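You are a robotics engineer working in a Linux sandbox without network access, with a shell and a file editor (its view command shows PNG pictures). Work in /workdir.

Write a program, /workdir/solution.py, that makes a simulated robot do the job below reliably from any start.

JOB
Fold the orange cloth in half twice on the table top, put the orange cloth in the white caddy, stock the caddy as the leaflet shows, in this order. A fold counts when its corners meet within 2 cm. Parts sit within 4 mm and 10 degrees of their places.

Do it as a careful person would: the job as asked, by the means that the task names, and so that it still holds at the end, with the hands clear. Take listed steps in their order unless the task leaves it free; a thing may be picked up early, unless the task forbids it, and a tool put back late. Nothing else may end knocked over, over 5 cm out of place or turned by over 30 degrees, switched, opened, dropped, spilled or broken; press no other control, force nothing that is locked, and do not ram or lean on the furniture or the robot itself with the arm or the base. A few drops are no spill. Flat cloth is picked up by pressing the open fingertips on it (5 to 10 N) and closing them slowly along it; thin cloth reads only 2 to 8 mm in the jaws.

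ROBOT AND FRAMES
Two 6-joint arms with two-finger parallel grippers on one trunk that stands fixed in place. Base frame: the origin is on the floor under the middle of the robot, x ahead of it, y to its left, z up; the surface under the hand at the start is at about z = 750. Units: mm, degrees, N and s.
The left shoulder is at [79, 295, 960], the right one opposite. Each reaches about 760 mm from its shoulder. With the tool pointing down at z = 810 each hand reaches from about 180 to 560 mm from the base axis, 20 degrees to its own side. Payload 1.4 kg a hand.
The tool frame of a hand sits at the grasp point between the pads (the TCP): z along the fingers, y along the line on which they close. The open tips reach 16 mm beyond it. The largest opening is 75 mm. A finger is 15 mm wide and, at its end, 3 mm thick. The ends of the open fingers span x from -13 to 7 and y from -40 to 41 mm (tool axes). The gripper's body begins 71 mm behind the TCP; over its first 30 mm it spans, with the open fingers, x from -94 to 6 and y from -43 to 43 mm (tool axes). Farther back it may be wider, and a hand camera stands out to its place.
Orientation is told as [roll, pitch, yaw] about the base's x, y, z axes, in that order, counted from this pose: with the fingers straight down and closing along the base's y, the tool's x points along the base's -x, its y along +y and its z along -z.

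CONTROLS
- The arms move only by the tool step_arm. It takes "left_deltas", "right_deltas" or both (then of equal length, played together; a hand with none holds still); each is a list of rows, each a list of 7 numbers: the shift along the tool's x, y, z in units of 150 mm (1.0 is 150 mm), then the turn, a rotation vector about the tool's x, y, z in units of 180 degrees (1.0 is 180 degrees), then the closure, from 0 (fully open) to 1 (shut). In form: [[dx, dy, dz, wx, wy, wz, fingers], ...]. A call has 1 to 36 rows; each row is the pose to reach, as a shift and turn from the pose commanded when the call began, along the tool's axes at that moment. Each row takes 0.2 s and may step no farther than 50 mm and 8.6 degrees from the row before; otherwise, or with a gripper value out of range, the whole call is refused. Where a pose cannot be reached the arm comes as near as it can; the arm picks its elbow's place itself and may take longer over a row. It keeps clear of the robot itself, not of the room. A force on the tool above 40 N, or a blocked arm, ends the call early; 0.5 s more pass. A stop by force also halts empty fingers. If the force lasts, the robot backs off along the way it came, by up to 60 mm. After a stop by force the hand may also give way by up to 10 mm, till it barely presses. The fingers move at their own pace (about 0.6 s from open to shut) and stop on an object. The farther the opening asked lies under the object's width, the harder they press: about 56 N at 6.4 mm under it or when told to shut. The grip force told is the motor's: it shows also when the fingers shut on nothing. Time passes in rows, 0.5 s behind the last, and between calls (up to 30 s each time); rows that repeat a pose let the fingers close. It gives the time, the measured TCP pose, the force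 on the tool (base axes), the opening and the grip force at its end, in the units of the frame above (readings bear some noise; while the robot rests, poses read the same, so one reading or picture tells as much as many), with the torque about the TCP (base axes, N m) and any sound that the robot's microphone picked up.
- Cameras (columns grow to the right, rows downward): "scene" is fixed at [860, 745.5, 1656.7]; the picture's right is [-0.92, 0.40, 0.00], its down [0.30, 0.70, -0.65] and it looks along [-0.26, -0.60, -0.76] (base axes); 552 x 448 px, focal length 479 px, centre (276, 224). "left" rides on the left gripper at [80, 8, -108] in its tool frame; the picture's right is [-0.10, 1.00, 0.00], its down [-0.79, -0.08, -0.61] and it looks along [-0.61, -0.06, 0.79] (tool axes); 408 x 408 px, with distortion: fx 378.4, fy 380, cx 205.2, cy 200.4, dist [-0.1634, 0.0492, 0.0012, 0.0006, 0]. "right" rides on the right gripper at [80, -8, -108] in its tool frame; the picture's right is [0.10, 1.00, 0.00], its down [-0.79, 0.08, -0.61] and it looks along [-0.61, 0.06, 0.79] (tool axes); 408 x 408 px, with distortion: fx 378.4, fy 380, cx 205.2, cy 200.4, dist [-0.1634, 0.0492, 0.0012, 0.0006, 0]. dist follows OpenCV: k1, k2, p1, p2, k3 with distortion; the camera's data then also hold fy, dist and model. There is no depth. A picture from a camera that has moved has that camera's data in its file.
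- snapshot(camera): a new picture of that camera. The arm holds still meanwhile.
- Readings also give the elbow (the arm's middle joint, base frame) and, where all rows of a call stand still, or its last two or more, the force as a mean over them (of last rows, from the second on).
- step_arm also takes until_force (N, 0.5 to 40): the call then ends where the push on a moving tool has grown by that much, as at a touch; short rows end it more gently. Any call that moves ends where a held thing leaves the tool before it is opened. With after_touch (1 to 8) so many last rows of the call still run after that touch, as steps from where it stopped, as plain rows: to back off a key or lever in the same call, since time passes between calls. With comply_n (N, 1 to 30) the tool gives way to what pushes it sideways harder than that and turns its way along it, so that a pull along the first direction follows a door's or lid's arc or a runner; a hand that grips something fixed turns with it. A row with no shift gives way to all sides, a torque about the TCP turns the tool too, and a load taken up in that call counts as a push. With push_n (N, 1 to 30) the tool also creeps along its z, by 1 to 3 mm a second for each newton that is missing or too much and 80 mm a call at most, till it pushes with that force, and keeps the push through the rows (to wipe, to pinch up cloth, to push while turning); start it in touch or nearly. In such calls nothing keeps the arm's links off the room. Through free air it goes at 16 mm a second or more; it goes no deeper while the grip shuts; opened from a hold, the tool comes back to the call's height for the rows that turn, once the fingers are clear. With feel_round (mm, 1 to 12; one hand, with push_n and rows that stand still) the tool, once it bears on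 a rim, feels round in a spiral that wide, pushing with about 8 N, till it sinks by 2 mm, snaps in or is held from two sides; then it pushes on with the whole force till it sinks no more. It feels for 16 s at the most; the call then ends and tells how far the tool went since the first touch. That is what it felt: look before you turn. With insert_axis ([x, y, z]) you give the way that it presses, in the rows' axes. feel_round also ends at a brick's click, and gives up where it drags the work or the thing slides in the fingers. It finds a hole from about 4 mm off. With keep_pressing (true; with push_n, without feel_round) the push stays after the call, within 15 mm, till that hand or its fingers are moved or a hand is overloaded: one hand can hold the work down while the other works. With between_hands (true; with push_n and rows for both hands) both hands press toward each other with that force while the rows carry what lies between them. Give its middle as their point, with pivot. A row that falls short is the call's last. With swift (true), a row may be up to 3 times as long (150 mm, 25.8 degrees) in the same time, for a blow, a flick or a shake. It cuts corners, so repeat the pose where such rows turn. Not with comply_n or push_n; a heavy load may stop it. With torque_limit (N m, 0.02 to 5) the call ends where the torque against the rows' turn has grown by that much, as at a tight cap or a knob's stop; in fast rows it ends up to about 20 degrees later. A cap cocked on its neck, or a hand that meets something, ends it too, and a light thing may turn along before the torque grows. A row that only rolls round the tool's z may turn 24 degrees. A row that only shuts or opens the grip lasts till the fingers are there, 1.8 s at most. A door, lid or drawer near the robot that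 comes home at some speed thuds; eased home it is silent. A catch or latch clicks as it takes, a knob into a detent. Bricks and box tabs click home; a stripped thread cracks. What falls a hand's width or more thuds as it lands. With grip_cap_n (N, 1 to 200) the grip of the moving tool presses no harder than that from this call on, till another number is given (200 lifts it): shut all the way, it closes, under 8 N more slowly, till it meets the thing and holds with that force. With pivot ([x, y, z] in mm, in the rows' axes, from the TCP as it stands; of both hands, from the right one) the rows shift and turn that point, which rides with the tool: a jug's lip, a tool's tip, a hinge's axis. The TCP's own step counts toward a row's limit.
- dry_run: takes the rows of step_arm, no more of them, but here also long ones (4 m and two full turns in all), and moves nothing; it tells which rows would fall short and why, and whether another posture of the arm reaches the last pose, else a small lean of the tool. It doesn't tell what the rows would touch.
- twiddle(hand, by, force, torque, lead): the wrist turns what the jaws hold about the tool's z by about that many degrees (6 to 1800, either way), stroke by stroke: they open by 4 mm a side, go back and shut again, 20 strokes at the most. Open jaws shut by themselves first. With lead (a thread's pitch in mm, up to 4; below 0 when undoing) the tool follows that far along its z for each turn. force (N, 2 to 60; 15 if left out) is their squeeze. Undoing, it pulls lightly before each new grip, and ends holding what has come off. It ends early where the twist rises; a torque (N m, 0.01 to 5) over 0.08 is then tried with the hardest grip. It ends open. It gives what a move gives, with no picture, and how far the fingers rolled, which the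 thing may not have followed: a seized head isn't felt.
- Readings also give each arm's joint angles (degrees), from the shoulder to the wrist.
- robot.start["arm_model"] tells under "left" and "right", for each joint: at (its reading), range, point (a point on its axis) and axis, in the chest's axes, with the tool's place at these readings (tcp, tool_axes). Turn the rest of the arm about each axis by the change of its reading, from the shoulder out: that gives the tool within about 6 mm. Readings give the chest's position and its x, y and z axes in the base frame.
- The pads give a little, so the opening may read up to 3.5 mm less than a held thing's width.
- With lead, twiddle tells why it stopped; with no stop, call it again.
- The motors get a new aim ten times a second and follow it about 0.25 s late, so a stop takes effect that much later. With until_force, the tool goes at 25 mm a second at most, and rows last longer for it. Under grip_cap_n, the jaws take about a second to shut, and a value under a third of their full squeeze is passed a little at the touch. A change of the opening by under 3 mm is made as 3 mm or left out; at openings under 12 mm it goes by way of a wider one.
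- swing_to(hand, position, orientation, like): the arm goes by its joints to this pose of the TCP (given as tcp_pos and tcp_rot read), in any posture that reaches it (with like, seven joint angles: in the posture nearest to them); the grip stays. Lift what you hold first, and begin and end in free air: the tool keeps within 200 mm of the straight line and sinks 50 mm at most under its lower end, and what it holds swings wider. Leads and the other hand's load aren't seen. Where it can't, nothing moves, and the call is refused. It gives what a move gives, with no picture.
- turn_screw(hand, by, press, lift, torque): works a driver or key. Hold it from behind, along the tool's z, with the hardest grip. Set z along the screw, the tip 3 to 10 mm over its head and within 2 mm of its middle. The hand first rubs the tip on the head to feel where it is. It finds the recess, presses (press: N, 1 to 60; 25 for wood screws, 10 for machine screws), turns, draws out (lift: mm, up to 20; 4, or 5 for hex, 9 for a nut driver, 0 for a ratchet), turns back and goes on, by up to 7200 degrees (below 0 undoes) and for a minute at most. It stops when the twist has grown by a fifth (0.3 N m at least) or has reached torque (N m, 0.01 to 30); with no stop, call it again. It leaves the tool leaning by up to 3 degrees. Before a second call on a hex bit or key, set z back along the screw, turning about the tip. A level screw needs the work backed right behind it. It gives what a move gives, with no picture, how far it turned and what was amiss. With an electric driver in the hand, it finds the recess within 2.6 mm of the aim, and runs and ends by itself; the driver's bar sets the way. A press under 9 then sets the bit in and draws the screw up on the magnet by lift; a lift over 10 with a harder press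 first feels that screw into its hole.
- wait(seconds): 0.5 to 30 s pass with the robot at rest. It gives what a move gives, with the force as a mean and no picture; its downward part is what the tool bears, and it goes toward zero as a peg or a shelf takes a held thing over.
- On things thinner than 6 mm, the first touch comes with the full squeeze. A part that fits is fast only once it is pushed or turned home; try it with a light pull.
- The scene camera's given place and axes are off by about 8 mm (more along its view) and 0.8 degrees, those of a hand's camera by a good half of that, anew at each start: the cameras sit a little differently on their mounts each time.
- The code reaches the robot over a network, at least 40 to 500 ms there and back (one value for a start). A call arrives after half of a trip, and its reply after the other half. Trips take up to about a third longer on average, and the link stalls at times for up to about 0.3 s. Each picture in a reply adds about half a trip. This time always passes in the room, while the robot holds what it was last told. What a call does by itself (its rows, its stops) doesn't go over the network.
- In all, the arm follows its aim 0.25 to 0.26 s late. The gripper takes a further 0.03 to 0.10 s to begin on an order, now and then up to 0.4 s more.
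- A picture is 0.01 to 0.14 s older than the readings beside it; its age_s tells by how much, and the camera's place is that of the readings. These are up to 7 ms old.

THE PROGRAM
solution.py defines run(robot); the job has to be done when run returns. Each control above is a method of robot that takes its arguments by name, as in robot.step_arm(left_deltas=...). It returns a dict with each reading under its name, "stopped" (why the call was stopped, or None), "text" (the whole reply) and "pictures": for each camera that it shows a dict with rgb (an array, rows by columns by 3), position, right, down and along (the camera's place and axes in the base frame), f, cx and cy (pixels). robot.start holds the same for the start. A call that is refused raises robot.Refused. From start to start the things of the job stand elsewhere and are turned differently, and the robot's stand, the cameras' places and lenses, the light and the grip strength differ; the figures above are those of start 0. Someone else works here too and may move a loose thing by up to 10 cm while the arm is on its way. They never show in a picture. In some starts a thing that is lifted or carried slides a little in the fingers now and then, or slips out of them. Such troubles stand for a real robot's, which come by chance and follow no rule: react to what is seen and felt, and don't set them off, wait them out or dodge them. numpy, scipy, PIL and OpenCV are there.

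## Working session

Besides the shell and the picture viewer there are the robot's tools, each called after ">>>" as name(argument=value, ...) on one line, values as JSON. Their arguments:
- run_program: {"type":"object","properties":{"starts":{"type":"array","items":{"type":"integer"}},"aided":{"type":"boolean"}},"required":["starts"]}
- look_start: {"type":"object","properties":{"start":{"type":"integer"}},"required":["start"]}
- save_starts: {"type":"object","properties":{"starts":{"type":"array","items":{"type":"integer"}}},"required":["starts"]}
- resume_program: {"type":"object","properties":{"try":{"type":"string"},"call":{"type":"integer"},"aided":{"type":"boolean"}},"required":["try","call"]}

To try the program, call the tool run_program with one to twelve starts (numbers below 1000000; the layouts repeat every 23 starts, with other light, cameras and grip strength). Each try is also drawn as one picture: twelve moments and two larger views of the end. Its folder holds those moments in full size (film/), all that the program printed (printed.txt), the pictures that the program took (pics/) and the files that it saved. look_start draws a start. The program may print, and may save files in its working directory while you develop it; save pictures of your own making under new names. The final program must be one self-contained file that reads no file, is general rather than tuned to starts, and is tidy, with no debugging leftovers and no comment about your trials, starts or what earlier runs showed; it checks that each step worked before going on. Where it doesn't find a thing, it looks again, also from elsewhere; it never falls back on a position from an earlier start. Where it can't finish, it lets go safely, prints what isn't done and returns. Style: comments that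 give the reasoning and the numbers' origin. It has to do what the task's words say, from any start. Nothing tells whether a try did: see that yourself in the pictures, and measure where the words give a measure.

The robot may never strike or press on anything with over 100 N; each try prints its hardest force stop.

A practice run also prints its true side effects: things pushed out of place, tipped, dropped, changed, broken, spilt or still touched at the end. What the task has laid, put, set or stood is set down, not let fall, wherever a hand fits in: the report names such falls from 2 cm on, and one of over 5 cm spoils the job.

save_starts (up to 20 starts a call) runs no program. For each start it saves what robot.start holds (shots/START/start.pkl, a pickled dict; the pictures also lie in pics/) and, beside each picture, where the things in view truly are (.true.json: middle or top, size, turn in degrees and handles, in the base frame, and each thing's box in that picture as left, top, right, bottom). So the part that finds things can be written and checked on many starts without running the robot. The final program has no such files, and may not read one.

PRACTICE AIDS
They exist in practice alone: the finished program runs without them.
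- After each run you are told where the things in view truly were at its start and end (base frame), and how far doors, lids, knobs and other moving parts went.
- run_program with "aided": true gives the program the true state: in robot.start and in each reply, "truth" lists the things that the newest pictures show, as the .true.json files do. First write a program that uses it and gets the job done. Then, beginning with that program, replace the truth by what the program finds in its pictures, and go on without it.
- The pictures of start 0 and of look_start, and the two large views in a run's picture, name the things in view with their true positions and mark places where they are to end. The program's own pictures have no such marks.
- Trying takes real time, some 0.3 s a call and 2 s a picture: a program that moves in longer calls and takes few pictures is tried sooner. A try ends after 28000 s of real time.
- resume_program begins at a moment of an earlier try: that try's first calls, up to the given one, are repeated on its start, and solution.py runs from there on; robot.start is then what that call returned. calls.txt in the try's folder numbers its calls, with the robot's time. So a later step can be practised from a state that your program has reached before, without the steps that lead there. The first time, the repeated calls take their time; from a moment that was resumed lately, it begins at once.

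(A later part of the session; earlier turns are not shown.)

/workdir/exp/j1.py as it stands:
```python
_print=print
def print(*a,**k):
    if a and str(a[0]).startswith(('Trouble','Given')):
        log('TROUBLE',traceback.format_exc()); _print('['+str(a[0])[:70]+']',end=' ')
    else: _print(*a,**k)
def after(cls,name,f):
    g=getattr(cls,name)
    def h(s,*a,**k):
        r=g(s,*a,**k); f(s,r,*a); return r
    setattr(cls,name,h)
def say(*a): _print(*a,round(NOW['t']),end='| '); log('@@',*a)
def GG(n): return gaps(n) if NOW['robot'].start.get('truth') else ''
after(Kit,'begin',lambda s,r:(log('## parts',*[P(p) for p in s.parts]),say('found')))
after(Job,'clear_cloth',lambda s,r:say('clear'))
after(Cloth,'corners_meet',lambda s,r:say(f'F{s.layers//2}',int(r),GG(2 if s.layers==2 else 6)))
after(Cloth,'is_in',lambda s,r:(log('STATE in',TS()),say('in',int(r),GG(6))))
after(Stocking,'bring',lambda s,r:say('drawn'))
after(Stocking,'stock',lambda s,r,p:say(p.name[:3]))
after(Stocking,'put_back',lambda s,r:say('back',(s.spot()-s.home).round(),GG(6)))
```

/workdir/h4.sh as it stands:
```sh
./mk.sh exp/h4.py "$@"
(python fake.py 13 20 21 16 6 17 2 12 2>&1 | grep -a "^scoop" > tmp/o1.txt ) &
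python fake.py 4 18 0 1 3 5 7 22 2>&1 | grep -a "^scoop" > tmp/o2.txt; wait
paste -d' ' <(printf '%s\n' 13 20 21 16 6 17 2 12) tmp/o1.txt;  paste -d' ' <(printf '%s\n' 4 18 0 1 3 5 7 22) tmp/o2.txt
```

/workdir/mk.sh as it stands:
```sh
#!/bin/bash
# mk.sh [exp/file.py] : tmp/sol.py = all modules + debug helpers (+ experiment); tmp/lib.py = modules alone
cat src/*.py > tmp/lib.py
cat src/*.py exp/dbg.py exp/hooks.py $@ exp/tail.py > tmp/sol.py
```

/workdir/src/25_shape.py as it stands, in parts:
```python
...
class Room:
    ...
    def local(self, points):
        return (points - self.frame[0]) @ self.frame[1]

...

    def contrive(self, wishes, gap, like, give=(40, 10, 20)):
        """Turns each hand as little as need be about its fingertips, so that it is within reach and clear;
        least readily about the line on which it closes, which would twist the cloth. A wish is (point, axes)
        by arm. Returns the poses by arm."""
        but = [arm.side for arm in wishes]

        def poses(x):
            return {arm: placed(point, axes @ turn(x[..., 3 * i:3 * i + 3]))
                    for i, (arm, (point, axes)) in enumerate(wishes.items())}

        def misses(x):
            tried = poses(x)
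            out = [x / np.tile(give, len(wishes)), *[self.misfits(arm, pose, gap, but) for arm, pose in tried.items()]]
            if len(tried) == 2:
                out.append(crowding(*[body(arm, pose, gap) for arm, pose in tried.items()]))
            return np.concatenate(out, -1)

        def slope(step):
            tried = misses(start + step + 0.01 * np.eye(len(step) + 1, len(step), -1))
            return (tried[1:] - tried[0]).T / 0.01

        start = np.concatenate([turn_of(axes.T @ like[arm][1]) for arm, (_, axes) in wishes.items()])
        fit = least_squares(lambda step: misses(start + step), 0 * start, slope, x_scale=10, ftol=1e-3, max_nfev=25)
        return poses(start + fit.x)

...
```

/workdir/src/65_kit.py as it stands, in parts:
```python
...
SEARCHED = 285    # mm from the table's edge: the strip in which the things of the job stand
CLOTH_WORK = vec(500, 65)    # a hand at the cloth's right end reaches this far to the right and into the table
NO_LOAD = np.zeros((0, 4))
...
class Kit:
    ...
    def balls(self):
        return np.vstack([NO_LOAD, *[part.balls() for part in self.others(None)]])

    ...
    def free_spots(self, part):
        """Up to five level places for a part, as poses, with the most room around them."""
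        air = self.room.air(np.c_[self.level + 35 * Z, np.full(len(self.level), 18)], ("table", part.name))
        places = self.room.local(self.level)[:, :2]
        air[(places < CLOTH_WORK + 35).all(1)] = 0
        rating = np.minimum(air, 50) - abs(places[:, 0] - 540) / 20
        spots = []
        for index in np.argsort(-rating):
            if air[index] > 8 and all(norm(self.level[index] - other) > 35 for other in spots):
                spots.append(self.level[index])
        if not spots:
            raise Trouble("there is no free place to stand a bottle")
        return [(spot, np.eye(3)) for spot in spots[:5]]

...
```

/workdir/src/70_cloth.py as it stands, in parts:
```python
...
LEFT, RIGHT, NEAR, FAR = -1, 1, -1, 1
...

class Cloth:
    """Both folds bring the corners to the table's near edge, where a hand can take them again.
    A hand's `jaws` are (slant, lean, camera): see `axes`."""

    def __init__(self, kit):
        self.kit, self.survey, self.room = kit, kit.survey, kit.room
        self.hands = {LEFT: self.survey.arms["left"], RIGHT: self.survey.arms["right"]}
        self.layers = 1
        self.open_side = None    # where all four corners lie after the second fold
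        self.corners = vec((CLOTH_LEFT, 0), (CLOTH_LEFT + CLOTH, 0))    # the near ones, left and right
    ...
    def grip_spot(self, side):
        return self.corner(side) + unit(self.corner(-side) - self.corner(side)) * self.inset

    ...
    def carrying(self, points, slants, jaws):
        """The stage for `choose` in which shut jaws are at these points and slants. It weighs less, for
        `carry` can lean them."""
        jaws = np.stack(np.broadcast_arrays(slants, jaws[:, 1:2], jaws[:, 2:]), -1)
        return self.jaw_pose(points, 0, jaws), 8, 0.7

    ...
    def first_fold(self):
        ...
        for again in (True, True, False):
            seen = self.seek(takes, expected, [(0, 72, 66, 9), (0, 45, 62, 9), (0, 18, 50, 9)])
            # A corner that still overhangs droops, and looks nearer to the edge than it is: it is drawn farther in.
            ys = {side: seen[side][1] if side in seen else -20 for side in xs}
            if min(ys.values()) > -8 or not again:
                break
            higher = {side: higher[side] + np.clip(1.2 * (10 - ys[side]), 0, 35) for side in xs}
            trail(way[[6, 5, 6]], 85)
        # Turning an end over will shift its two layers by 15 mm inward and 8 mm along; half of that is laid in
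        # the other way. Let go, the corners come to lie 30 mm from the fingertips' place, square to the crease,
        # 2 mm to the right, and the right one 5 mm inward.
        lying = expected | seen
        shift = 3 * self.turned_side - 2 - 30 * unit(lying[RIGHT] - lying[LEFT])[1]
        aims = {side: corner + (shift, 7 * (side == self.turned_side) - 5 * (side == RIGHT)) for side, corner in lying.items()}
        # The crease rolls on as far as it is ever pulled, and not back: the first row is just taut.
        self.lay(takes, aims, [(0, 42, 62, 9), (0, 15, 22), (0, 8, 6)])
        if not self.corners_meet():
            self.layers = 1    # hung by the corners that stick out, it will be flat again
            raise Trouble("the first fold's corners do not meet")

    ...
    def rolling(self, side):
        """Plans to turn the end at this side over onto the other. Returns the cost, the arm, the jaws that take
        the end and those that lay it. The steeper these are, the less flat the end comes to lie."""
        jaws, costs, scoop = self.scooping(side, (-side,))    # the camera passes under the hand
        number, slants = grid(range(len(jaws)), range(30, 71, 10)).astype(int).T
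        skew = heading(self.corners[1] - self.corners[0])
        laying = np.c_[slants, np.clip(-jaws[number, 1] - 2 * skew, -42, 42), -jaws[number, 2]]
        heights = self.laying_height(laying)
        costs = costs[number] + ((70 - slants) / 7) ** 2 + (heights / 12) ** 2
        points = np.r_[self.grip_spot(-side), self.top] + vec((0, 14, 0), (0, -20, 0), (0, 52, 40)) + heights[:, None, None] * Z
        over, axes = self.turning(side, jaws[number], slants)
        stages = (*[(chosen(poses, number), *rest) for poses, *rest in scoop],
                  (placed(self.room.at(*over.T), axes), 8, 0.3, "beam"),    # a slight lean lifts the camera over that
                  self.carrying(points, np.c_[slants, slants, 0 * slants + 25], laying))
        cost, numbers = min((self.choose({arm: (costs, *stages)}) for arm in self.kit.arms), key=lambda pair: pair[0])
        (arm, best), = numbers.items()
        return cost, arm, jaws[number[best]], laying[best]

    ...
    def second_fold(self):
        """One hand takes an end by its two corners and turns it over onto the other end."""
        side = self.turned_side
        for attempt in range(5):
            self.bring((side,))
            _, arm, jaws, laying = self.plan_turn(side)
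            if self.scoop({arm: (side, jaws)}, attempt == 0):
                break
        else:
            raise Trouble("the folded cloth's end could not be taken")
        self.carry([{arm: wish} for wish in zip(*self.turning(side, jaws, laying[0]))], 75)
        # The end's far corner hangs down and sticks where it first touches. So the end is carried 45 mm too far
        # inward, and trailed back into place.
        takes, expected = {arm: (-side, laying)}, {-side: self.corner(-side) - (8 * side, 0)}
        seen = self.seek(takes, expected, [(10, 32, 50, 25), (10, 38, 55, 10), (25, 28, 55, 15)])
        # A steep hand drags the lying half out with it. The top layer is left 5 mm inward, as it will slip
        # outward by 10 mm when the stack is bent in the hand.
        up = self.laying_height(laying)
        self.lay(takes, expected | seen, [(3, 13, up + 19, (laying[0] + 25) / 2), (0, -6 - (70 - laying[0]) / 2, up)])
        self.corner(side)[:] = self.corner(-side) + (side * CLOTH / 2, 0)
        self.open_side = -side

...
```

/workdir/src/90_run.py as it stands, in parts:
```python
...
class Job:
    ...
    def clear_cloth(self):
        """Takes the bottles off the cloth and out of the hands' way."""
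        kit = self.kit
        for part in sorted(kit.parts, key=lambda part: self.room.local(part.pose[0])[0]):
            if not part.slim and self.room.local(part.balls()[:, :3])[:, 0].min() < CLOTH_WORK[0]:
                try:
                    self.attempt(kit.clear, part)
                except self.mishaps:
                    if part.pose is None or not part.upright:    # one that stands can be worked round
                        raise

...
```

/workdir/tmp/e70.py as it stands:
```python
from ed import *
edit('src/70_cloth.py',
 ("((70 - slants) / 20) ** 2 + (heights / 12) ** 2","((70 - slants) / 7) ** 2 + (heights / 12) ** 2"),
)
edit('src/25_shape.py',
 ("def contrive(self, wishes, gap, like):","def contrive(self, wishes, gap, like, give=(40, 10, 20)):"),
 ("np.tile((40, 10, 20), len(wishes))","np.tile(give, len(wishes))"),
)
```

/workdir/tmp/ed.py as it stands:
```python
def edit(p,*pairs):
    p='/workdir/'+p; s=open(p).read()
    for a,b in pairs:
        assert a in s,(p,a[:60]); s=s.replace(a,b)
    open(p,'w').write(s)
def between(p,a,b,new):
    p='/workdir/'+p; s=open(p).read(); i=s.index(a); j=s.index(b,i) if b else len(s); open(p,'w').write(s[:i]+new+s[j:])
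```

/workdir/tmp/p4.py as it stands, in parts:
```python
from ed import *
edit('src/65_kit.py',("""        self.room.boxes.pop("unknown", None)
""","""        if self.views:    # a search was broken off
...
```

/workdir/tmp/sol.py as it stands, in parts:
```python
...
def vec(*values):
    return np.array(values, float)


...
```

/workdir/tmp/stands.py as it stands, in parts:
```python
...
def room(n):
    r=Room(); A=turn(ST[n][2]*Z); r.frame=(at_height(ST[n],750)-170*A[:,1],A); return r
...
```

```bash
cd /workdir/tmp; cat > e71.py <<'EOF'
from ed import *
edit('src/25_shape.py',
 ("def contrive(self, wishes, gap, like, give=(40, 10, 20)):","def contrive(self, wishes, gap, like):"),
 ("np.tile(give, len(wishes))","np.tile((40, 10, 20), len(wishes))"),
)
edit('src/70_cloth.py',
 ("""        points = np.r_[self.grip_spot(-side), self.top] + vec((0, 14, 0), (0, -20, 0), (0, 52, 40)) + heights[:, None, None] * Z
""","""        points = np.r_[self.grip_spot(-side), self.top] + vec((0, 16, 0), (0, -28, 0), (0, 52, 40)) + heights[:, None, None] * Z
        points[:, 0, 1] += laying_aim(slants)
"""),
 ("self.carrying(points, np.c_[slants, slants, 0 * slants + 25], laying))","self.carrying(points, np.minimum(slants[:, None], (90, 32, 25)), laying))"),
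 ("range(30, 71, 10)).astype(int).T","range(30, 71, 5)).astype(int).T"),
 ("""        # A steep hand drags the lying half out with it. The top layer is left 5 mm inward, as it will slip
        # outward by 10 mm when the stack is bent in the hand.
""",""),
 ("(0, -6 - (70 - laying[0]) / 2, up)","(0, laying_aim(laying[0]), up)"),
 ("""class Cloth:
""",'''def laying_aim(slant):
    """How far inward of the lying corners the second fold's held ones are aimed. A steep hand drags the lying
    half out with it. The top layer ends 5 mm inward, and slips out by 10 mm when the stack is bent in the hand."""
    return -6 - (70 - slant) / 2


class Cloth:
'''),
 ("""        # Turning an end over will shift its two layers by 15 mm inward and 8 mm along; half of that is laid in
        # the other way. Let go, the corners come to lie 30 mm from the fingertips' place, square to the crease,
        # 2 mm to the right, and the right one 5 mm inward.
""","""        # Turning an end over will shift its two layers by 12 mm inward and 8 mm along; part of that is laid in
        # the other way. Let go, the corners come to lie 30 mm from the fingertips' place, square to the crease,
        # 2 mm to the right, and the right one 5 mm inward. An edge that reads thick is curled, and lies 8 mm short.
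"""),
 ("""        aims = {side: corner + (shift, 7 * (side == self.turned_side) - 5 * (side == RIGHT)) for side, corner in lying.items()}
""","""        aims = {side: corner + (shift, 10 * (side == self.turned_side) - 5 * (side == RIGHT) - 8 * (self.hands[side].gap > 2.85))
                for side, corner in lying.items()}
"""),
)
edit('src/65_kit.py',
 ("CLOTH_WORK = vec(500, 65)    # a hand at the cloth's right end reaches this far to the right and into the table",
  "CLOTH_END = 500    # the cloth, and the hands that slide it, stay to the left of this\nCLOTH_WORK = vec(538, 70)    # a camera at the cloth's right corner would touch a bottle that stands within this"),
 ("air[(places < CLOTH_WORK + 35).all(1)] = 0","air[(places < CLOTH_WORK + 30).all(1)] = 0"),
)
edit('src/90_run.py',
 ("if not part.slim and self.room.local(part.balls()[:, :3])[:, 0].min() < CLOTH_WORK[0]:",
  "if not part.slim and (part.upright or self.room.local(part.balls()[:, :3])[:, 0].min() < CLOTH_END):"),
)
EOF
python e71.py; cd ..; grep -a "STATE scooped" runs/061_start25{34,46,43,51,50,31}/log.txt | cut -c1-220 | head -20; bash h4.sh | sed 's/\.//g; s/  */ /g' | cut -c1-330
```

```text
runs/061_start2534/log.txt: 176.9 c80 STATE scooped 23 T 149,-16,16 388,-7,25 386,231,3 148,224,3
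runs/061_start2534/log.txt: 241.4 c111 STATE scooped 34 T 152,-5,9 391,-3,11 384,-20,7 141,-5,3
runs/061_start2534/log.txt: 262.5 c121 STATE scooped 37 T 151,-4,9 393,-4,11 385,-22,6 141,-5,3
runs/061_start2534/log.txt: 311.4 c146 STATE scooped 45 T 152,-6,9 394,-3,22 383,-9,30 141,-7,3
runs/061_start2534/log.txt: 364.0 c172 STATE scooped 55 T 142,-12,9 120,2,8 127,-3,16 134,-12,2
runs/061_start2534/log.txt: 409.9 c201 STATE scooped 64 T 131,-10,30 107,1,21 115,-5,36 125,-15,17
runs/061_start2546/log.txt: 182.2 c93 STATE scooped 23 T 143,-10,24 387,-10,24 394,213,3 152,226,3
runs/061_start2546/log.txt: 249.7 c129 STATE scooped 34 T 139,7,9 380,-3,29 380,-5,30 138,-6,3
runs/061_start2546/log.txt: 292.6 c150 STATE scooped 42 T 134,-2,30 135,-13,42 134,-2,44 132,-12,31
runs/061_start2543/log.txt: 131.9 c62 STATE scooped 19 T 148,-14,21 380,-11,30 391,216,3 150,225,3
runs/061_start2543/log.txt: 214.0 c102 STATE scooped 33 T 142,-16,34 382,-4,12 385,-4,7 143,-16,29
runs/061_start2543/log.txt: 273.5 c136 STATE scooped 45 T 372,-29,50 368,-11,30 370,-9,25 371,-24,55
runs/061_start2551/log.txt: 167.1 c78 STATE scooped 22 T 140,-11,23 378,-9,31 387,218,3 148,225,3
runs/061_start2551/log.txt: 237.3 c113 STATE scooped 33 T 140,-10,26 380,-8,11 387,-4,7 145,-12,25
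runs/061_start2551/log.txt: 296.7 c146 STATE scooped 45 T 370,-24,48 366,-19,39 371,-15,31 353,-28,59
runs/061_start2550/log.txt: 149.2 c65 STATE scooped 20 T 144,-9,21 383,-9,30 393,219,3 152,227,3
runs/061_start2550/log.txt: 230.2 c101 STATE scooped 31 T 137,-5,10 375,-21,44 377,-11,26 137,-5,3
runs/061_start2550/log.txt: 334.4 c157 STATE scooped 53 T 156,5,9 177,-21,-19 178,-20,-9 156,5,3
runs/061_start2550/log.txt: 352.1 c166 STATE scooped 57 T 155,6,9 176,-21,-19 179,-20,-9 155,5,3
runs/061_start2550/log.txt: 369.8 c175 STATE scooped 61 T 155,6,9 175,-20,-19 180,-20,-10 155,6,3
13 scoop [40 0] [ 25 -40] 220 F1 l [27 0 1]->[27 -0] r [ 27 -40 1]->[ 27 -40] || scoop [ 30 -40] 220 F2 l [70 42 1]->[69 42] table#30:9 || 
20 scoop [40 0] [ 25 -40] 220 F1 l [27 0 1]->[27 -0] r [ 27 -40 1]->[ 27 -40] || scoop [ 30 -40] 220 F2 l [70 42 1]->[69 42] table#30:9 || 
21 scoop [40 0] [ 25 -40] 220 F1 l [27 0 1]->[27 -0] r [ 27 -40 1]->[ 27 -40] || scoop [ 30 -40] 220 F2 l [70 42 1]->[69 42] table#30:9 || 
16 scoop [40 0] [ 25 -30] 220 F1 l [27 0 1]->[27 -0] r [ 27 -30 1]->[ 27 -30] || scoop [ 30 -10] 310 F2 l [60 17 1]->[60 17] || 
6 scoop [40 30] [ 40 -10] 220 F1 l [27 30 -1]->[27 30] r [ 27 -10 1]->[ 27 -10] || scoop [ 35 -10] 220 F2 r [50 17 1]->[50 17] beam#52:8 || 
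17 scoop [40 30] [ 40 -10] 220 F1 l [27 30 -1]->[27 30] r [ 27 -10 1]->[ 27 -10] || scoop [ 35 -10] 220 F2 r [50 17 1]->[49 17] beam#52:8 || 
2 scoop [40 0] [ 40 -30] 220 F1 l [27 0 1]->[27 -0] r [ 27 -30 1]->[ 27 -30] || scoop [45 10] 220 F2 l [ 40 -17 -1]->[ 39 -17] beam#51:8 || 
12 scoop [40 0] [ 40 -30] 220 F1 l [27 0 1]->[27 -0] r [ 27 -30 1]->[ 27 -30] || scoop [45 10] 220 F2 l [ 40 -17 -1]->[ 39 -17] beam#51:8 || 
4 scoop [40 10] [ 25 -20] 220 F1 l [27 10 1]->[27 10] r [ 27 -20 1]->[ 27 -20] || scoop [ 30 -10] 310 F2 l [60 17 1]->[60 17] || 
18 scoop [40 10] [ 25 -20] 220 F1 l [27 10 1]->[27 10] r [ 27 -20 1]->[ 27 -20] || scoop [ 30 -10] 310 F2 l [60 17 1]->[60 17] || 
0 scoop [40 0] [ 40 -30] 220 F1 l [27 0 1]->[27 -0] r [ 27 -30 1]->[ 27 -30] || scoop [ 35 -10] 220 F2 l [70 17 1]->[70 17] || 
1 scoop [40 0] [ 40 -30] 220 F1 l [27 0 1]->[27 -0] r [ 27 -30 1]->[ 27 -30] || scoop [ 40 -10] 220 F2 l [70 17 1]->[70 17] || 
3 scoop [ 40 -10] [ 40 -40] 220 F1 l [ 27 -10 1]->[ 27 -10] r [ 27 -40 1]->[ 27 -40] || scoop [ 40 -10] 220 F2 l [70 17 1]->[70 17] || 
5 scoop [ 40 -10] [ 40 -40] 220 F1 l [ 27 -10 1]->[ 27 -10] r [ 27 -40 1]->[ 27 -40] || scoop [ 40 -10] 310 F2 l [70 17 1]->[70 17] || 
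7 scoop [ 40 -10] [ 40 -40] 220 F1 l [ 27 -10 1]->[ 27 -10] r [ 27 -40 1]->[ 27 -40] || scoop [ 40 -10] 310 F2 l [70 17 1]->[70 17] || 
22 scoop [40 0] [ 40 -30] 220 F1 l [27 0 1]->[27 -0] r [ 27 -30 1]->[ 27 -30] || scoop [ 40 -10] 220 F2 l [70 17 1]->[70 17] || 
```

```bash
cd /workdir; ./mk.sh exp/j1.py; cp tmp/sol.py solution.py
```

```text
(no output)
```

>>> run_program(starts=[2566,2574,2569,2557,2559,2555,2565,2560], aided=true)

```text
start 2566: the program ran to its end; ended at 482 s after 254 calls; force stops 0; side effects: none; picture: runs/064_start2566/film.png
truly, at the start (base frame, mm): orange cloth middle [431.0, 324.0, 754.0], its own corners [[313.0, 452.0, 754.0], [304.0, 204.0, 753.0], [550.0, 210.0, 753.0], [554.0, 426.0, 753.0]], 97% lying open; sealed blue spray middle [443.0, 43.0, 814.0], turned -4.0 degrees; small refill bottle middle [372.0, 26.0, 800.0], turned 86.0 degrees; small water bottle middle [452.0, 207.0, 771.0], turned 172.0 degrees; orange funnel middle [518.0, 102.0, 787.0], turned -4.0 degrees; neck brush middle [512.0, 36.0, 812.0], turned -4.0 degrees; kit board middle [451.0, 79.0, 769.0], turned -94.0 degrees; small funnel middle [625.0, 365.0, 784.0], turned 0.0 degrees; sponge middle [630.0, 240.0, 766.0]
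truly, at the end (base frame, mm): orange cloth middle [457.0, 610.0, 768.0], its own corners [[410.0, 671.0, 763.0], [387.0, 659.0, 763.0], [389.0, 652.0, 771.0], [413.0, 669.0, 757.0]], 28% lying open; white caddy top [466.0, 601.0, 754.0], turned -92.0 degrees; sealed blue spray middle [595.0, 692.0, 812.0], turned 83.0 degrees; small refill bottle middle [594.0, 643.0, 798.0], turned 174.0 degrees; small water bottle middle [592.0, 591.0, 798.0], turned 155.0 degrees; orange funnel middle [589.0, 536.0, 785.0], turned 158.0 degrees; neck brush middle [588.0, 492.0, 810.0], turned 84.0 degrees; white caddy middle [494.0, 600.0, 768.0], turned -92.0 degrees
truly, parts that move: black spray button slides from 0 (shut) to 6 (open) mm: -0 at the start, -0 to -0 on the way, -0 at the end; bottle carton lid turns from 0 (shut) to 150 (open) degrees: -0 at the start, -0 to -0 on the way, -0 at the end
found 54| clear 82| s 2.6 2.6 F1 1 [6, 1] 177| s 4.6 F2 1 [6, 9, 24, 25, 19, 30] 253| s 8.2 in 1 [3, 7, 27, 31, 30, 29] 289| drawn 317| spr 345| ref 370| wat 394| fun 422| bru 448| back [10.  3. -2.] [4, 7, 26, 29, 28, 28] 479| The job is done.

start 2574: the program ran to its end; ended at 883 s after 588 calls; force stops 0; side effects: none; picture: runs/064_start2574/film.png
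truly, at the start (base frame, mm): orange cloth middle [438.0, 331.0, 754.0], its own corners [[331.0, 468.0, 754.0], [302.0, 222.0, 753.0], [547.0, 208.0, 753.0], [569.0, 423.0, 753.0]], 98% lying open; table top top [750.0, 552.0, 750.0], turned 0.0 degrees; white caddy top [463.0, 610.0, 754.0], turned -90.0 degrees; sealed blue spray middle [409.0, 36.0, 814.0], turned -172.0 degrees; small refill bottle middle [349.0, -34.0, 768.0], turned -6.0 degrees; small water bottle middle [334.0, 119.0, 800.0], turned 136.0 degrees; orange funnel middle [409.0, 130.0, 787.0], turned -18.0 degrees; neck brush middle [480.0, 51.0, 812.0], turned -1.0 degrees; white caddy middle [491.0, 610.0, 768.0], turned -90.0 degrees; small funnel middle [625.0, 365.0, 784.0], turned 0.0 degrees; kit board middle [415.0, 90.0, 769.0], turned -91.0 degrees
truly, at the end (base frame, mm): orange cloth middle [454.0, 612.0, 768.0], its own corners [[413.0, 674.0, 763.0], [389.0, 662.0, 758.0], [387.0, 656.0, 765.0], [401.0, 670.0, 757.0]], 27% lying open; table top top [750.0, 552.0, 750.0], turned 0.0 degrees; white caddy top [467.0, 601.0, 754.0], turned -91.0 degrees; sealed blue spray middle [595.0, 694.0, 812.0], turned -83.0 degrees; small refill bottle middle [349.0, -34.0, 768.0], turned -6.0 degrees; small water bottle middle [594.0, 595.0, 798.0], turned -82.0 degrees; neck brush middle [591.0, 495.0, 810.0], turned 87.0 degrees; white caddy middle [495.0, 601.0, 768.0], turned -91.0 degrees
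truly, parts that move: black spray button slides from 0 (shut) to 6 (open) mm: -0 at the start, -0 to -0 on the way, -0 at the end; bottle carton lid turns from 0 (shut) to 150 (open) degrees: -0 at the start, -0 to -0 on the way, -0 at the end
found 67| [Trouble: there is no free place to stand a bottle] [Trouble: there is no free place to stand a bottle] [Trouble: there is no free place to stand a bottle] [Trouble: there is no free place to stand a bottle] [Trouble: there is no free place to stand a bottle] clear 95| s 2.5 3.4 F1 1 [4, 5] 185| s 4.4 F2 1 [1, 7, 25, 19, 19, 25] 290| s 8.5 in 1 [13, 5, 27, 19, 31, 15] 324| drawn 350| spr 376| [Trouble: the refill bottle could not be gripped] [Trouble: the refill bottle could not be gripped] [Trouble: the refill bottle could not be gripped] [Trouble: the refill bottle could not be gripped] [Trouble: the refill bottle could not be gripped] [Trouble: the refill bottle could not be gripped] [Trouble: the refill bottle could not be gripped] wat 682| [Trouble: the hole for the funnel is not seen] [Trouble: the hole for the funnel is not seen] [Trouble: the hole for the funnel is not seen] [Trouble: the hole for the funnel is not seen] [Trouble: the hole for the funnel is not seen] [Trouble: the hole for the funnel is not seen] [Trouble: the hole for the funnel is not seen] [Trouble: the funnel does not stand] bru 852| back [ 9.  4. -1.] [13, 6, 27, 20, 32, 14] 881| Not done: refill bottle in its hole, funnel in its hole

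start 2569: the program ran to its end; ended at 630 s after 314 calls; force stops 0; side effects: none; picture: runs/064_start2569/film.png
truly, at the start (base frame, mm): orange cloth middle [487.0, -78.0, 754.0], its own corners [[488.0, 96.0, 754.0], [312.0, -79.0, 753.0], [496.0, -243.0, 753.0], [647.0, -88.0, 753.0]], 99% lying open; table top top [850.0, -140.0, 750.0], turned -45.0 degrees; white caddy top [688.0, 104.0, 754.0], turned -135.0 degrees; sealed blue spray middle [280.0, -300.0, 814.0], turned 26.0 degrees; small refill bottle middle [399.0, -157.0, 771.0], turned -50.0 degrees; small water bottle middle [271.0, -150.0, 800.0], turned 146.0 degrees; orange funnel middle [370.0, -274.0, 787.0], turned -48.0 degrees; neck brush middle [322.0, -318.0, 812.0], turned -48.0 degrees; kit board middle [306.0, -244.0, 769.0], turned -138.0 degrees; wiping cloth middle [394.0, -449.0, 760.0], its own corners [[404.0, -396.0, 753.0], [512.0, -425.0, 753.0], [445.0, -493.0, 760.0], [262.0, -441.0, 767.0]], 65% lying open; sponge middle [544.0, -276.0, 766.0]; small funnel middle [629.0, -184.0, 784.0], turned -45.0 degrees; label middle [599.0, -439.0, 751.0], turned -45.0 degrees; label middle [623.0, -415.0, 751.0], turned -45.0 degrees; black spray button middle [705.0, -278.0, 863.0], slid to -0.0 (shut 0.0, open 6.0); sprayer middle [705.0, -278.0, 806.0], turned -5.0 degrees
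truly, at the end (base frame, mm): orange cloth middle [683.0, 97.0, 767.0], its own corners [[695.0, 175.0, 763.0], [689.0, 183.0, 768.0], [703.0, 173.0, 773.0], [695.0, 174.0, 757.0]], 26% lying open; white caddy top [689.0, 87.0, 754.0], turned -139.0 degrees; sealed blue spray middle [845.0, 55.0, 812.0], turned 136.0 degrees; small refill bottle middle [809.0, 24.0, 798.0], turned -82.0 degrees; small water bottle middle [769.0, -11.0, 798.0], turned -162.0 degrees; orange funnel middle [728.0, -47.0, 785.0], turned 132.0 degrees; neck brush middle [694.0, -77.0, 810.0], turned -5.0 degrees; wiping cloth middle [394.0, -449.0, 760.0], its own corners [[404.0, -396.0, 753.0], [512.0, -425.0, 753.0], [445.0, -493.0, 760.0], [262.0, -441.0, 767.0]], 65% lying open; kit board middle [307.0, -245.0, 769.0], turned -137.0 degrees; bottle carton lid middle [533.0, -634.0, 878.0], turned to -0.0 degrees (shut 0.0, open 150.0); bottle carton middle [541.0, -626.0, 814.0], turned -45.0 degrees; sponge middle [544.0, -276.0, 766.0]
truly, parts that move: black spray button slides from 0 (shut) to 6 (open) mm: -0 at the start, -0 to -0 on the way, -0 at the end; bottle carton lid turns from 0 (shut) to 150 (open) degrees: -0 at the start, -0 to -0 on the way, -0 at the end; white spray button slides from 0 (shut) to 6 (open) mm: -0 at the start, -0 to -0 on the way, -0 at the end
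found 53| [Trouble: there is no free place to stand a bottle] [Trouble: there is no free place to stand a bottle] [Trouble: there is no free place to stand a bottle] [Trouble: there is no free place to stand a bottle] [Trouble: there is no free place to stand a bottle] clear 143| s 3.2 3.5 F1 1 [2, 3] 246| s 4.5 F2 1 [4, 21, 7, 12, 15, 10] 322| s 8.6 in 1 [0, 17, 11, 8, 8, 11] 375| drawn 409| spr 459| ref 488| wat 526| fun 559| bru 589| back [12. 13. -3.] [1, 17, 10, 8, 8, 11] 627| The job is done.

start 2557: the program ran to its end; ended at 697 s after 348 calls; force stops 0; side effects: none; picture: runs/064_start2557/film.png
truly, at the start (base frame, mm): orange cloth middle [479.0, -26.0, 754.0], its own corners [[483.0, 149.0, 754.0], [305.0, -25.0, 753.0], [487.0, -190.0, 753.0], [639.0, -37.0, 753.0]], 97% lying open; white caddy top [688.0, 175.0, 754.0], turned -135.0 degrees; sealed blue spray middle [271.0, -231.0, 814.0], turned -171.0 degrees; small refill bottle middle [380.0, -70.0, 771.0], turned 67.0 degrees; small water bottle middle [293.0, -160.0, 800.0], turned -35.0 degrees; orange funnel middle [374.0, -209.0, 787.0], turned -44.0 degrees; neck brush middle [328.0, -257.0, 812.0], turned -44.0 degrees; kit board middle [308.0, -184.0, 769.0], turned -134.0 degrees; wiping cloth middle [394.0, -378.0, 760.0], its own corners [[404.0, -325.0, 753.0], [512.0, -355.0, 753.0], [445.0, -422.0, 760.0], [262.0, -370.0, 767.0]], 65% lying open; sponge middle [544.0, -205.0, 766.0]; label middle [599.0, -369.0, 751.0], turned -45.0 degrees; bottle carton lid middle [533.0, -563.0, 878.0], turned to -0.0 degrees (shut 0.0, open 150.0); label middle [623.0, -345.0, 751.0], turned -45.0 degrees; label backing card middle [629.0, -375.0, 750.0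], turned -45.0 degrees; small funnel middle [629.0, -113.0, 784.0], turned -45.0 degrees; dust cap middle [705.0, -207.0, 862.0], turned -5.0 degrees
truly, at the end (base frame, mm): orange cloth middle [687.0, 183.0, 767.0], its own corners [[704.0, 263.0, 763.0], [702.0, 264.0, 768.0], [686.0, 262.0, 774.0], [703.0, 265.0, 757.0]], 27% lying open; white caddy top [693.0, 169.0, 754.0], turned -137.0 degrees; sealed blue spray middle [850.0, 142.0, 812.0], turned -22.0 degrees; small refill bottle middle [813.0, 109.0, 798.0], turned 45.0 degrees; small water bottle middle [776.0, 74.0, 798.0], turned -165.0 degrees; orange funnel middle [736.0, 36.0, 785.0], turned 131.0 degrees; neck brush middle [702.0, 6.0, 810.0], turned 1.0 degrees; wiping cloth middle [394.0, -378.0, 760.0], its own corners [[404.0, -325.0, 753.0], [512.0, -355.0, 753.0], [445.0, -422.0, 760.0], [262.0, -370.0, 767.0]], 65% lying open; bottle carton lid middle [533.0, -563.0, 878.0], turned to -0.0 degrees (shut 0.0, open 150.0); kit board middle [310.0, -184.0, 769.0], turned -133.0 degrees; bottle carton middle [541.0, -555.0, 814.0], turned -45.0 degrees
truly, parts that move: bottle carton lid turns from 0 (shut) to 150 (open) degrees: -0 at the start, -0 to -0 on the way, -0 at the end; black spray button slides from 0 (shut) to 6 (open) mm: -0 at the start, -0 to -0 on the way, -0 at the end; white spray button slides from 0 (shut) to 6 (open) mm: -0 at the start, -0 to -0 on the way, -0 at the end
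found 45| [Trouble: no hand can take the lying refill bottle] clear 111| s 2.3 2.9 F1 1 [4, 10] 264| s 75.1 s 4.3 F2 1 [2, 4, 2, 7, 6, 4] 345| s 8.1 in 1 [3, 12, 3, 12, 14, 0] 398| drawn 424| spr 459| ref 513| wat 583| fun 614| bru 654| back [ 1.  7. -2.] [2, 16, 2, 17, 18, 1] 692| The job is done.

start 2559: the program ran to its end; ended at 639 s after 359 calls; force stops 0; side effects: none; picture: runs/064_start2559/film.png
truly, at the start (base frame, mm): orange cloth middle [478.0, -71.0, 754.0], its own corners [[350.0, 47.0, 754.0], [361.0, -201.0, 753.0], [605.0, -175.0, 753.0], [592.0, 41.0, 753.0]], 98% lying open; white caddy top [513.0, 210.0, 754.0], turned -90.0 degrees; sealed blue spray middle [421.0, -174.0, 770.0], turned -22.0 degrees; small refill bottle middle [478.0, -268.0, 800.0], turned 135.0 degrees; small water bottle middle [395.0, -330.0, 800.0], turned -136.0 degrees; orange funnel middle [543.0, -312.0, 787.0], turned -12.0 degrees; neck brush middle [529.0, -376.0, 812.0], turned -12.0 degrees; kit board middle [474.0, -325.0, 769.0], turned -102.0 degrees; white caddy middle [541.0, 210.0, 768.0], turned -90.0 degrees
truly, at the end (base frame, mm): orange cloth middle [500.0, 209.0, 769.0], its own corners [[451.0, 265.0, 763.0], [444.0, 270.0, 768.0], [449.0, 266.0, 774.0], [440.0, 261.0, 757.0]], 26% lying open; white caddy top [521.0, 205.0, 754.0], turned -92.0 degrees; sealed blue spray middle [650.0, 297.0, 812.0], turned -62.0 degrees; small refill bottle middle [649.0, 248.0, 798.0], turned -136.0 degrees; small water bottle middle [647.0, 196.0, 798.0], turned 71.0 degrees; orange funnel middle [645.0, 141.0, 785.0], turned 31.0 degrees; neck brush middle [644.0, 97.0, 810.0], turned 76.0 degrees; kit board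 middle [474.0, -325.0, 769.0], turned -102.0 degrees
truly, parts that move: black spray button slides from 0 (shut) to 6 (open) mm: -0 at the start, -0 to -0 on the way, -0 at the end; white spray button slides from 0 (shut) to 6 (open) mm: -0 at the start, -0 to -0 on the way, -0 at the end; bottle carton lid turns from 0 (shut) to 150 (open) degrees: -0 at the start, -0 to -0 on the way, -0 at the end
found 66| [Trouble: the right hand was stopped on its way: stopped in row 20 (rig] [Trouble: not found: spray] clear 192| s 2.4 2.4 F1 1 [4, 8] 293| s 6.0 F2 1 [5, 8, 11, 7, 7, 7] 366| s 11.7 in 1 [11, 6, 8, 13, 4, 10] 401| drawn 425| spr 451| ref 514| wat 551| fun 576| bru 600| back [ 5.  6. -2.] [12, 6, 9, 10, 2, 10] 634| The job is done.

start 2555: the program ran to its end; ended at 684 s after 349 calls; force stops 0; side effects: none; picture: runs/064_start2555/film.png
truly, at the start (base frame, mm): orange cloth middle [500.0, 116.0, 754.0], its own corners [[505.0, 290.0, 754.0], [326.0, 118.0, 753.0], [507.0, -48.0, 753.0], [660.0, 104.0, 753.0]], 97% lying open; table top top [885.0, 36.0, 750.0], turned -45.0 degrees; white caddy top [723.0, 281.0, 754.0], turned -135.0 degrees; sealed blue spray middle [324.0, -83.0, 814.0], turned -50.0 degrees; small refill bottle middle [266.0, -46.0, 800.0], turned -121.0 degrees; small water bottle middle [306.0, -7.0, 800.0], turned -50.0 degrees; orange funnel middle [310.0, 51.0, 781.0], turned 35.0 degrees; neck brush middle [368.0, -138.0, 812.0], turned -50.0 degrees; kit board middle [354.0, -64.0, 769.0], turned -140.0 degrees; wiping cloth middle [429.0, -272.0, 760.0], its own corners [[439.0, -219.0, 753.0], [548.0, -249.0, 753.0], [480.0, -316.0, 760.0], [297.0, -264.0, 767.0]], 65% lying open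; sponge middle [580.0, -99.0, 766.0]; small funnel middle [665.0, -7.0, 784.0], turned -45.0 degrees; label middle [635.0, -263.0, 751.0], turned -45.0 degrees; label middle [659.0, -239.0, 751.0], turned -45.0 degrees; black spray button middle [740.0, -101.0, 863.0], slid to -0.0 (shut 0.0, open 6.0); sprayer middle [740.0, -101.0, 806.0], turned -5.0 degrees
truly, at the end (base frame, mm): orange cloth middle [721.0, 288.0, 767.0], its own corners [[729.0, 366.0, 763.0], [727.0, 370.0, 768.0], [712.0, 370.0, 772.0], [728.0, 367.0, 757.0]], 27% lying open; white caddy top [724.0, 280.0, 754.0], turned -136.0 degrees; sealed blue spray middle [881.0, 256.0, 812.0], turned 147.0 degrees; small refill bottle middle [846.0, 221.0, 798.0], turned 76.0 degrees; small water bottle middle [809.0, 187.0, 798.0], turned 111.0 degrees; orange funnel middle [769.0, 147.0, 785.0], turned 47.0 degrees; neck brush middle [737.0, 117.0, 810.0], turned 163.0 degrees; bottle carton lid middle [569.0, -457.0, 878.0], turned to -0.0 degrees (shut 0.0, open 150.0); wiping cloth middle [429.0, -272.0, 760.0], its own corners [[439.0, -219.0, 753.0], [548.0, -249.0, 753.0], [480.0, -316.0, 760.0], [297.0, -264.0, 767.0]], 65% lying open; bottle carton middle [576.0, -449.0, 814.0], turned -45.0 degrees
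truly, parts that move: black spray button slides from 0 (shut) to 6 (open) mm: -0 at the start, -0 to -0 on the way, -0 at the end; bottle carton lid turns from 0 (shut) to 150 (open) degrees: -0 at the start, -0 to -0 on the way, -0 at the end; white spray button slides from 0 (shut) to 6 (open) mm: -0 at the start, -0 to -0 on the way, -0 at the end
found 48| clear 48| s 57.0 57.0 s 2.6 2.6 F1 1 [4, 9] 219| s 5.2 F2 1 [4, 4, 4, 9, 7, 5] 296| s 8.5 in 1 [3, 14, 6, 15, 18, 3] 343| drawn 373| [Trouble: the spray does not enter its hole] spr 476| ref 509| wat 542| fun 582| bru 617| back [-1.  1. -1.] [1, 15, 4, 16, 17, 3] 680| The job is done.

start 2565: the program ran to its end; ended at 485 s after 264 calls; force stops 0; side effects: none; picture: runs/064_start2565/film.png
truly, at the start (base frame, mm): orange cloth middle [522.0, 104.0, 754.0], its own corners [[524.0, 278.0, 754.0], [348.0, 103.0, 753.0], [532.0, -60.0, 753.0], [682.0, 94.0, 753.0]], 96% lying open; white caddy top [723.0, 281.0, 754.0], turned -135.0 degrees; sealed blue spray middle [443.0, -92.0, 814.0], turned -132.0 degrees; small refill bottle middle [256.0, -65.0, 800.0], turned -27.0 degrees; small water bottle middle [372.0, -32.0, 800.0], turned -82.0 degrees; orange funnel middle [305.0, 60.0, 781.0], turned -44.0 degrees; neck brush middle [350.0, -137.0, 812.0], turned -45.0 degrees; kit board middle [331.0, -65.0, 769.0], turned -135.0 degrees; wiping cloth middle [429.0, -272.0, 760.0], its own corners [[439.0, -219.0, 753.0], [548.0, -249.0, 753.0], [480.0, -316.0, 760.0], [297.0, -264.0, 767.0]], 65% lying open; sponge middle [580.0, -99.0, 766.0]; small funnel middle [665.0, -7.0, 784.0], turned -45.0 degrees; label middle [635.0, -263.0, 751.0], turned -45.0 degrees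; label middle [659.0, -239.0, 751.0], turned -45.0 degrees; black spray button middle [740.0, -101.0, 863.0], slid to -0.0 (shut 0.0, open 6.0); bottle carton lid middle [569.0, -457.0, 878.0], turned to -0.0 degrees (shut 0.0, open 150.0); label backing card middle [665.0, -269.0, 750.0], turned -45.0 degrees
truly, at the end (base frame, mm): orange cloth middle [727.0, 281.0, 771.0], its own corners [[646.0, 285.0, 765.0], [651.0, 292.0, 763.0], [653.0, 300.0, 758.0], [648.0, 306.0, 780.0]], 26% lying open; white caddy top [730.0, 280.0, 754.0], turned -135.0 degrees; sealed blue spray middle [887.0, 259.0, 812.0], turned -42.0 degrees; small refill bottle middle [852.0, 225.0, 798.0], turned 14.0 degrees; small water bottle middle [816.0, 189.0, 798.0], turned 59.0 degrees; orange funnel middle [777.0, 149.0, 785.0], turned -33.0 degrees; neck brush middle [745.0, 117.0, 810.0], turned -3.0 degrees; bottle carton lid middle [569.0, -457.0, 878.0], turned to -0.0 degrees (shut 0.0, open 150.0); wiping cloth middle [429.0, -272.0, 760.0], its own corners [[439.0, -219.0, 753.0], [548.0, -249.0, 753.0], [480.0, -316.0, 760.0], [297.0, -264.0, 767.0]], 65% lying open; bottle carton middle [576.0, -449.0, 814.0], turned -45.0 degrees
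truly, parts that move: black spray button slides from 0 (shut) to 6 (open) mm: -0 at the start, -0 to -0 on the way, -0 at the end; bottle carton lid turns from 0 (shut) to 150 (open) degrees: -0 at the start, -0 to -0 on the way, -0 at the end; white spray button slides from 0 (shut) to 6 (open) mm: -0 at the start, -0 to -0 on the way, -0 at the end
found 40| clear 40| s 2.4 2.5 F1 1 [17, 9] 133| s 4.2 F2 1 [10, 6, 4, 9, 3, 8] 202| s 8.5 in 1 [17, 6, 8, 7, 14, 12] 260| drawn 291| spr 320| ref 349| wat 380| fun 413| bru 451| back [-5.  5. -0.] [21, 8, 9, 8, 17, 14] 482| The job is done.

start 2560: the program ran to its end; ended at 566 s after 308 calls; force stops 0; side effects: none; picture: runs/064_start2560/film.png
truly, at the start (base frame, mm): orange cloth middle [549.0, 127.0, 754.0], its own corners [[557.0, 301.0, 754.0], [375.0, 132.0, 753.0], [553.0, -38.0, 753.0], [708.0, 111.0, 753.0]], 98% lying open; table top top [920.0, 72.0, 750.0], turned -45.0 degrees; white caddy top [759.0, 316.0, 754.0], turned -135.0 degrees; sealed blue spray middle [251.0, -78.0, 766.0], turned 121.0 degrees; small refill bottle middle [365.0, -24.0, 800.0], turned 66.0 degrees; small water bottle middle [318.0, 21.0, 800.0], turned 43.0 degrees; orange funnel middle [461.0, -35.0, 787.0], turned 46.0 degrees; neck brush middle [389.0, -107.0, 812.0], turned -59.0 degrees; bottle carton lid middle [604.0, -421.0, 878.0], turned to -0.0 degrees (shut 0.0, open 150.0); kit board middle [388.0, -32.0, 769.0], turned -149.0 degrees; wiping cloth middle [465.0, -237.0, 760.0], its own corners [[475.0, -184.0, 753.0], [583.0, -213.0, 753.0], [516.0, -281.0, 760.0], [332.0, -229.0, 767.0]], 65% lying open; bottle carton middle [612.0, -414.0, 814.0], turned -45.0 degrees
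truly, at the end (base frame, mm): orange cloth middle [742.0, 329.0, 767.0], its own corners [[747.0, 408.0, 763.0], [738.0, 413.0, 767.0], [731.0, 409.0, 772.0], [740.0, 408.0, 757.0]], 27% lying open; table top top [920.0, 72.0, 750.0], turned -45.0 degrees; white caddy top [760.0, 332.0, 754.0], turned -134.0 degrees; sealed blue spray middle [251.0, -78.0, 766.0], turned 121.0 degrees; small refill bottle middle [883.0, 277.0, 798.0], turned 133.0 degrees; small water bottle middle [847.0, 241.0, 798.0], turned 68.0 degrees; orange funnel middle [880.0, 114.0, 781.0], turned -23.0 degrees; neck brush middle [778.0, 169.0, 810.0], turned 32.0 degrees; bottle carton lid middle [604.0, -421.0, 878.0], turned to -0.0 degrees (shut 0.0, open 150.0); wiping cloth middle [465.0, -237.0, 760.0], its own corners [[475.0, -184.0, 753.0], [583.0, -213.0, 753.0], [516.0, -281.0, 760.0], [332.0, -229.0, 767.0]], 65% lying open; bottle carton middle [612.0, -414.0, 814.0], turned -45.0 degrees
truly, parts that move: bottle carton lid turns from 0 (shut) to 150 (open) degrees: -0 at the start, -0 to -0 on the way, -0 at the end; black spray button slides from 0 (shut) to 6 (open) mm: -0 at the start, -0 to -0 on the way, -0 at the end; white spray button slides from 0 (shut) to 6 (open) mm: -0 at the start, -0 to -0 on the way, -0 at the end
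found 47| clear 76| s 2.3 3.4 F1 1 [1, 4] 171| s 5.0 F2 1 [1, 8, 9, 3, 1, 10] 241| s 8.6 in 1 [7, 7, 11, 9, 16, 6] 325| drawn 354| [Trouble: there is no free place to stand a bottle] [Trouble: there is no free place to stand a bottle] [Trouble: there is no free place to stand a bottle] [Trouble: there is no free place to stand a bottle] [Trouble: there is no free place to stand a bottle] [Trouble: there is no free place to stand a bottle] [Trouble: there is no free place to stand a bottle] ref 392| wat 420| [Trouble: the funnel does not sit in its hole] [Trouble: no hand can take the lying funnel] [Trouble: no room can be made around the funnel] [Trouble: no hand can take the lying funnel] [Trouble: no room can be made around the funnel] [Trouble: no hand can take the lying funnel] [Trouble: no room can be made around the funnel] bru 506| back [-12. -10.   1.] [7, 8, 10, 9, 16, 5] 563| Not done: spray in its hole, funnel in its hole
```

```bash
cd /workdir; cat exp/hooks.py | head -90; grep -a "## parts\|level\|free_spots" runs/064_start25{74,69,60}/log.txt | cut -c1-330 | head -20
```

```text
TN=dict(zip(OUTLINES,('sealed blue spray','small refill bottle','small water bottle','orange funnel','neck brush')))
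def P(part): return None if part.pose is None else (loc(part.pose[0]),part.pose[1][:,2].round(2))
def hook(cls,name,show):
    f=getattr(cls,name)
    def g(s,*a,**k):
        t=time.process_time(); r=f(s,*a,**k); log('##',name,*show(s,r,*a),f'{time.process_time()-t:.1f}s'); return r
    setattr(cls,name,g)
def tl(l): return round(np.degrees(np.arctan2(-l[1][2,0],-l[1][2,2])))
hook(Kit,'check',lambda s,r,p,v,pose,*a:(p.name,round(r[1],2),loc(r[0][0]),r[0][0]-pose[0],p.level))
hook(Kit,'plan',lambda s,r,p,*a:(p.name,r and (r[0].side,tl(r[1]),r[1][0].round(),loc(r[2][0]))))
hook(Kit,'in_hand',lambda s,r,v,*a:(r,s.hold[0],round(heading(s.hold[1][::-2,2]),1),loc(s.held[0])))
hook(Stocking,'sight_seat',lambda s,r,p,*a:(None if r is None else (r-s.seat(p),loc(r)),))
hook(Stocking,'sits',lambda s,r,p,v,*a:(p.name,r))
hook(Stocking,'wall_grip',lambda s,r,*a:(r[0].side,r[1][0],tl(r[1])))
hook(Stocking,'locate',lambda s,r,*a:(s.spot(),))
def true_frame():
    if 'F' not in NOW:
        c=next((c for c in (find(t,'white caddy','top') for t in [NOW['robot'].start.get('truth')]+[e['truth'] for e in LOG]) if c),None)
        if c is None: return NOW['S'].room.frame
        f=flat_pose(vec(*c['top'][:2],c['yaw'])); NOW['F']=carried(f,-170*Y),f[1]
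    return NOW['F']
def TC(truth=None):
    c=find(truth or NOW['truth'],'orange cloth')
    if c is None: return None
    F=true_frame(); C=(vec(*c['own_corners'])-F[0])@F[1]
    if 'idx' not in NOW: NOW['idx']=[int((C[:,:2]@d).argmax()) for d in((-1,-1),(1,-1),(1,1),(-1,1))]
    return C[NOW['idx']]
def TS():
    if not NOW['robot'].start.get('truth'): return ''
    C=TC(); return '' if C is None else 'T '+' '.join(','.join(str(round(x)) for x in c) for c in C)
def state(tag,arm=None):
    if not NOW['robot'].start.get('truth'): return
    if arm: NOW['S'].picture(arm)
    else: scene()
    log('STATE',tag,len(LOG)-1,TS())
def gaps(n):
    C=TC(); return None if C is None else [round(norm((C[i]-C[j])[:2])) for i,j in((0,3),(1,2),(0,1),(2,3),(0,2),(1,3))[:n]]
hook(Cloth,'measure',lambda s,r,*a:(s.corners.ravel(),TS()))
hook(Cloth,'rim_below',lambda s,r,*a:(len(r[0]),TS()))
hook(Cloth,'has_moved',lambda s,r,*a:(r,))
hook(Cloth,'plan_turn',lambda s,r,*a:(s.inset,round(r[0],1),a[0],r[1].side,r[2],r[3]))
hook(Cloth,'seek',lambda s,r,*a:(r,))
hook(Cloth,'lay',lambda s,r,*a:(a[1],))
hook(Cloth,'choose',lambda s,r,*a:(round(r[0],1),))
hook(Cloth,'drag',lambda s,r,*a:(a[0].ravel(),a[1].ravel()))
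_cc=cloth_corner
def cloth_corner(*a):
    r=_cc(*a); log('corner',a[1:],r); return r
_scoop=Cloth.scoop
def scoop(s,takes,wary):
    r=_scoop(s,takes,wary); log('## scoop',r,[(a.side[0],t[0],t[1],a.gap,s.tip(a),s.hooks.get(a)) for a,t in takes.items()]); print('s',*[a.gap for a in takes],end=' ')
    state('scooped',next(iter(takes)))
    return r
Cloth.scoop=scoop
_lg=Cloth.let_go
def let_go(s,jaws,*r):
    state('laid '+str([(s.tip(a),s.hooks[a],s.jaws(a.pose[1],jaws[a])) for a in jaws]).replace('array',''),next(iter(jaws)))
    _lg(s,jaws,*r); state('free',next(iter(jaws)))
Cloth.let_go=let_go
_con=Room.contrive
def contrive(s,w,*a):
    r=_con(s,w,*a); d={a.side[0]:(loc(w[a][0]).round(),turn_of(w[a][1].T@r[a][1]).round(),round(float(s.strain(a,r[a],4,('left','right'))),1)) for a in w}
    d={k:v for k,v in d.items() if abs(v[1]).max()>4 or v[2]>1}
    if d: log('  contrive',str(d).replace('array',''))
    return r
Room.contrive=contrive
def attempt(K,part,f):
    for k in range(4):
        try: return f(part)
        except Cramped as e: log('CRAMPED',e); print('[cramped]',end=' '); K.make_room(part)
        except Trouble as e: log('TROUBLE',traceback.format_exc()); print(f'[{e}]',end=' '); K.after_trouble()
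    raise Trouble('gave up')
runs/064_start2574/log.txt:  67.2 c33 ## parts (array([585.2, 118.8,   6. ]), array([0., 0., 1.])) (array([611.6,  59.5,  18. ]), array([-0.1, -1. ,  0. ])) (array([498.6,  42.5,   6. ]), array([0., 0., 1.])) (array([487.8, 118.2,   6. ]), array([0., 0., 1.])) (array([568.5, 188.3,   6. ]), array([0., 0., 1.]))
runs/064_start2574/log.txt:    goals = self.free_spots(part)
runs/064_start2574/log.txt:  File "solution.py", line 1687, in free_spots
runs/064_start2574/log.txt:    goals = self.free_spots(part)
runs/064_start2574/log.txt:  File "solution.py", line 1687, in free_spots
runs/064_start2574/log.txt:    goals = self.free_spots(part)
runs/064_start2574/log.txt:  File "solution.py", line 1687, in free_spots
runs/064_start2574/log.txt:    goals = self.free_spots(part)
runs/064_start2574/log.txt:  File "solution.py", line 1687, in free_spots
runs/064_start2574/log.txt:    goals = self.free_spots(part)
runs/064_start2574/log.txt:  File "solution.py", line 1687, in free_spots
runs/064_start2574/log.txt:    goals = [self.take(part, self.free_spots(part), heights)]
runs/064_start2574/log.txt:    goals = [self.take(part, self.free_spots(part), heights)]
runs/064_start2574/log.txt:    goals = [self.take(part, self.free_spots(part), heights)]
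runs/064_start2574/log.txt:    goals = [self.take(part, self.free_spots(part), heights)]
runs/064_start2574/log.txt:    goals = [self.take(part, self.free_spots(part), heights)]
runs/064_start2574/log.txt:    goals = [self.take(part, self.free_spots(part), heights)]
runs/064_start2574/log.txt:    goals = [self.take(part, self.free_spots(part), heights)]
runs/064_start2574/log.txt:    kit.set_down(kit.free_spots(kit.part))
runs/064_start2569/log.txt:  52.8 c24 ## parts (array([574.8, 172.5,   0. ]), array([0., 0., 1.])) (array([436.8, 150.7,  18. ]), array([0.7, 0.7, 0. ])) (array([477.8,  58.6,   4.5]), array([0., 0., 1.])) (array([494.7, 213.7,   6. ]), array([0., 0., 1.])) (array([562.3, 212. ,   6. ]), array([0., 0., 1.]))
```

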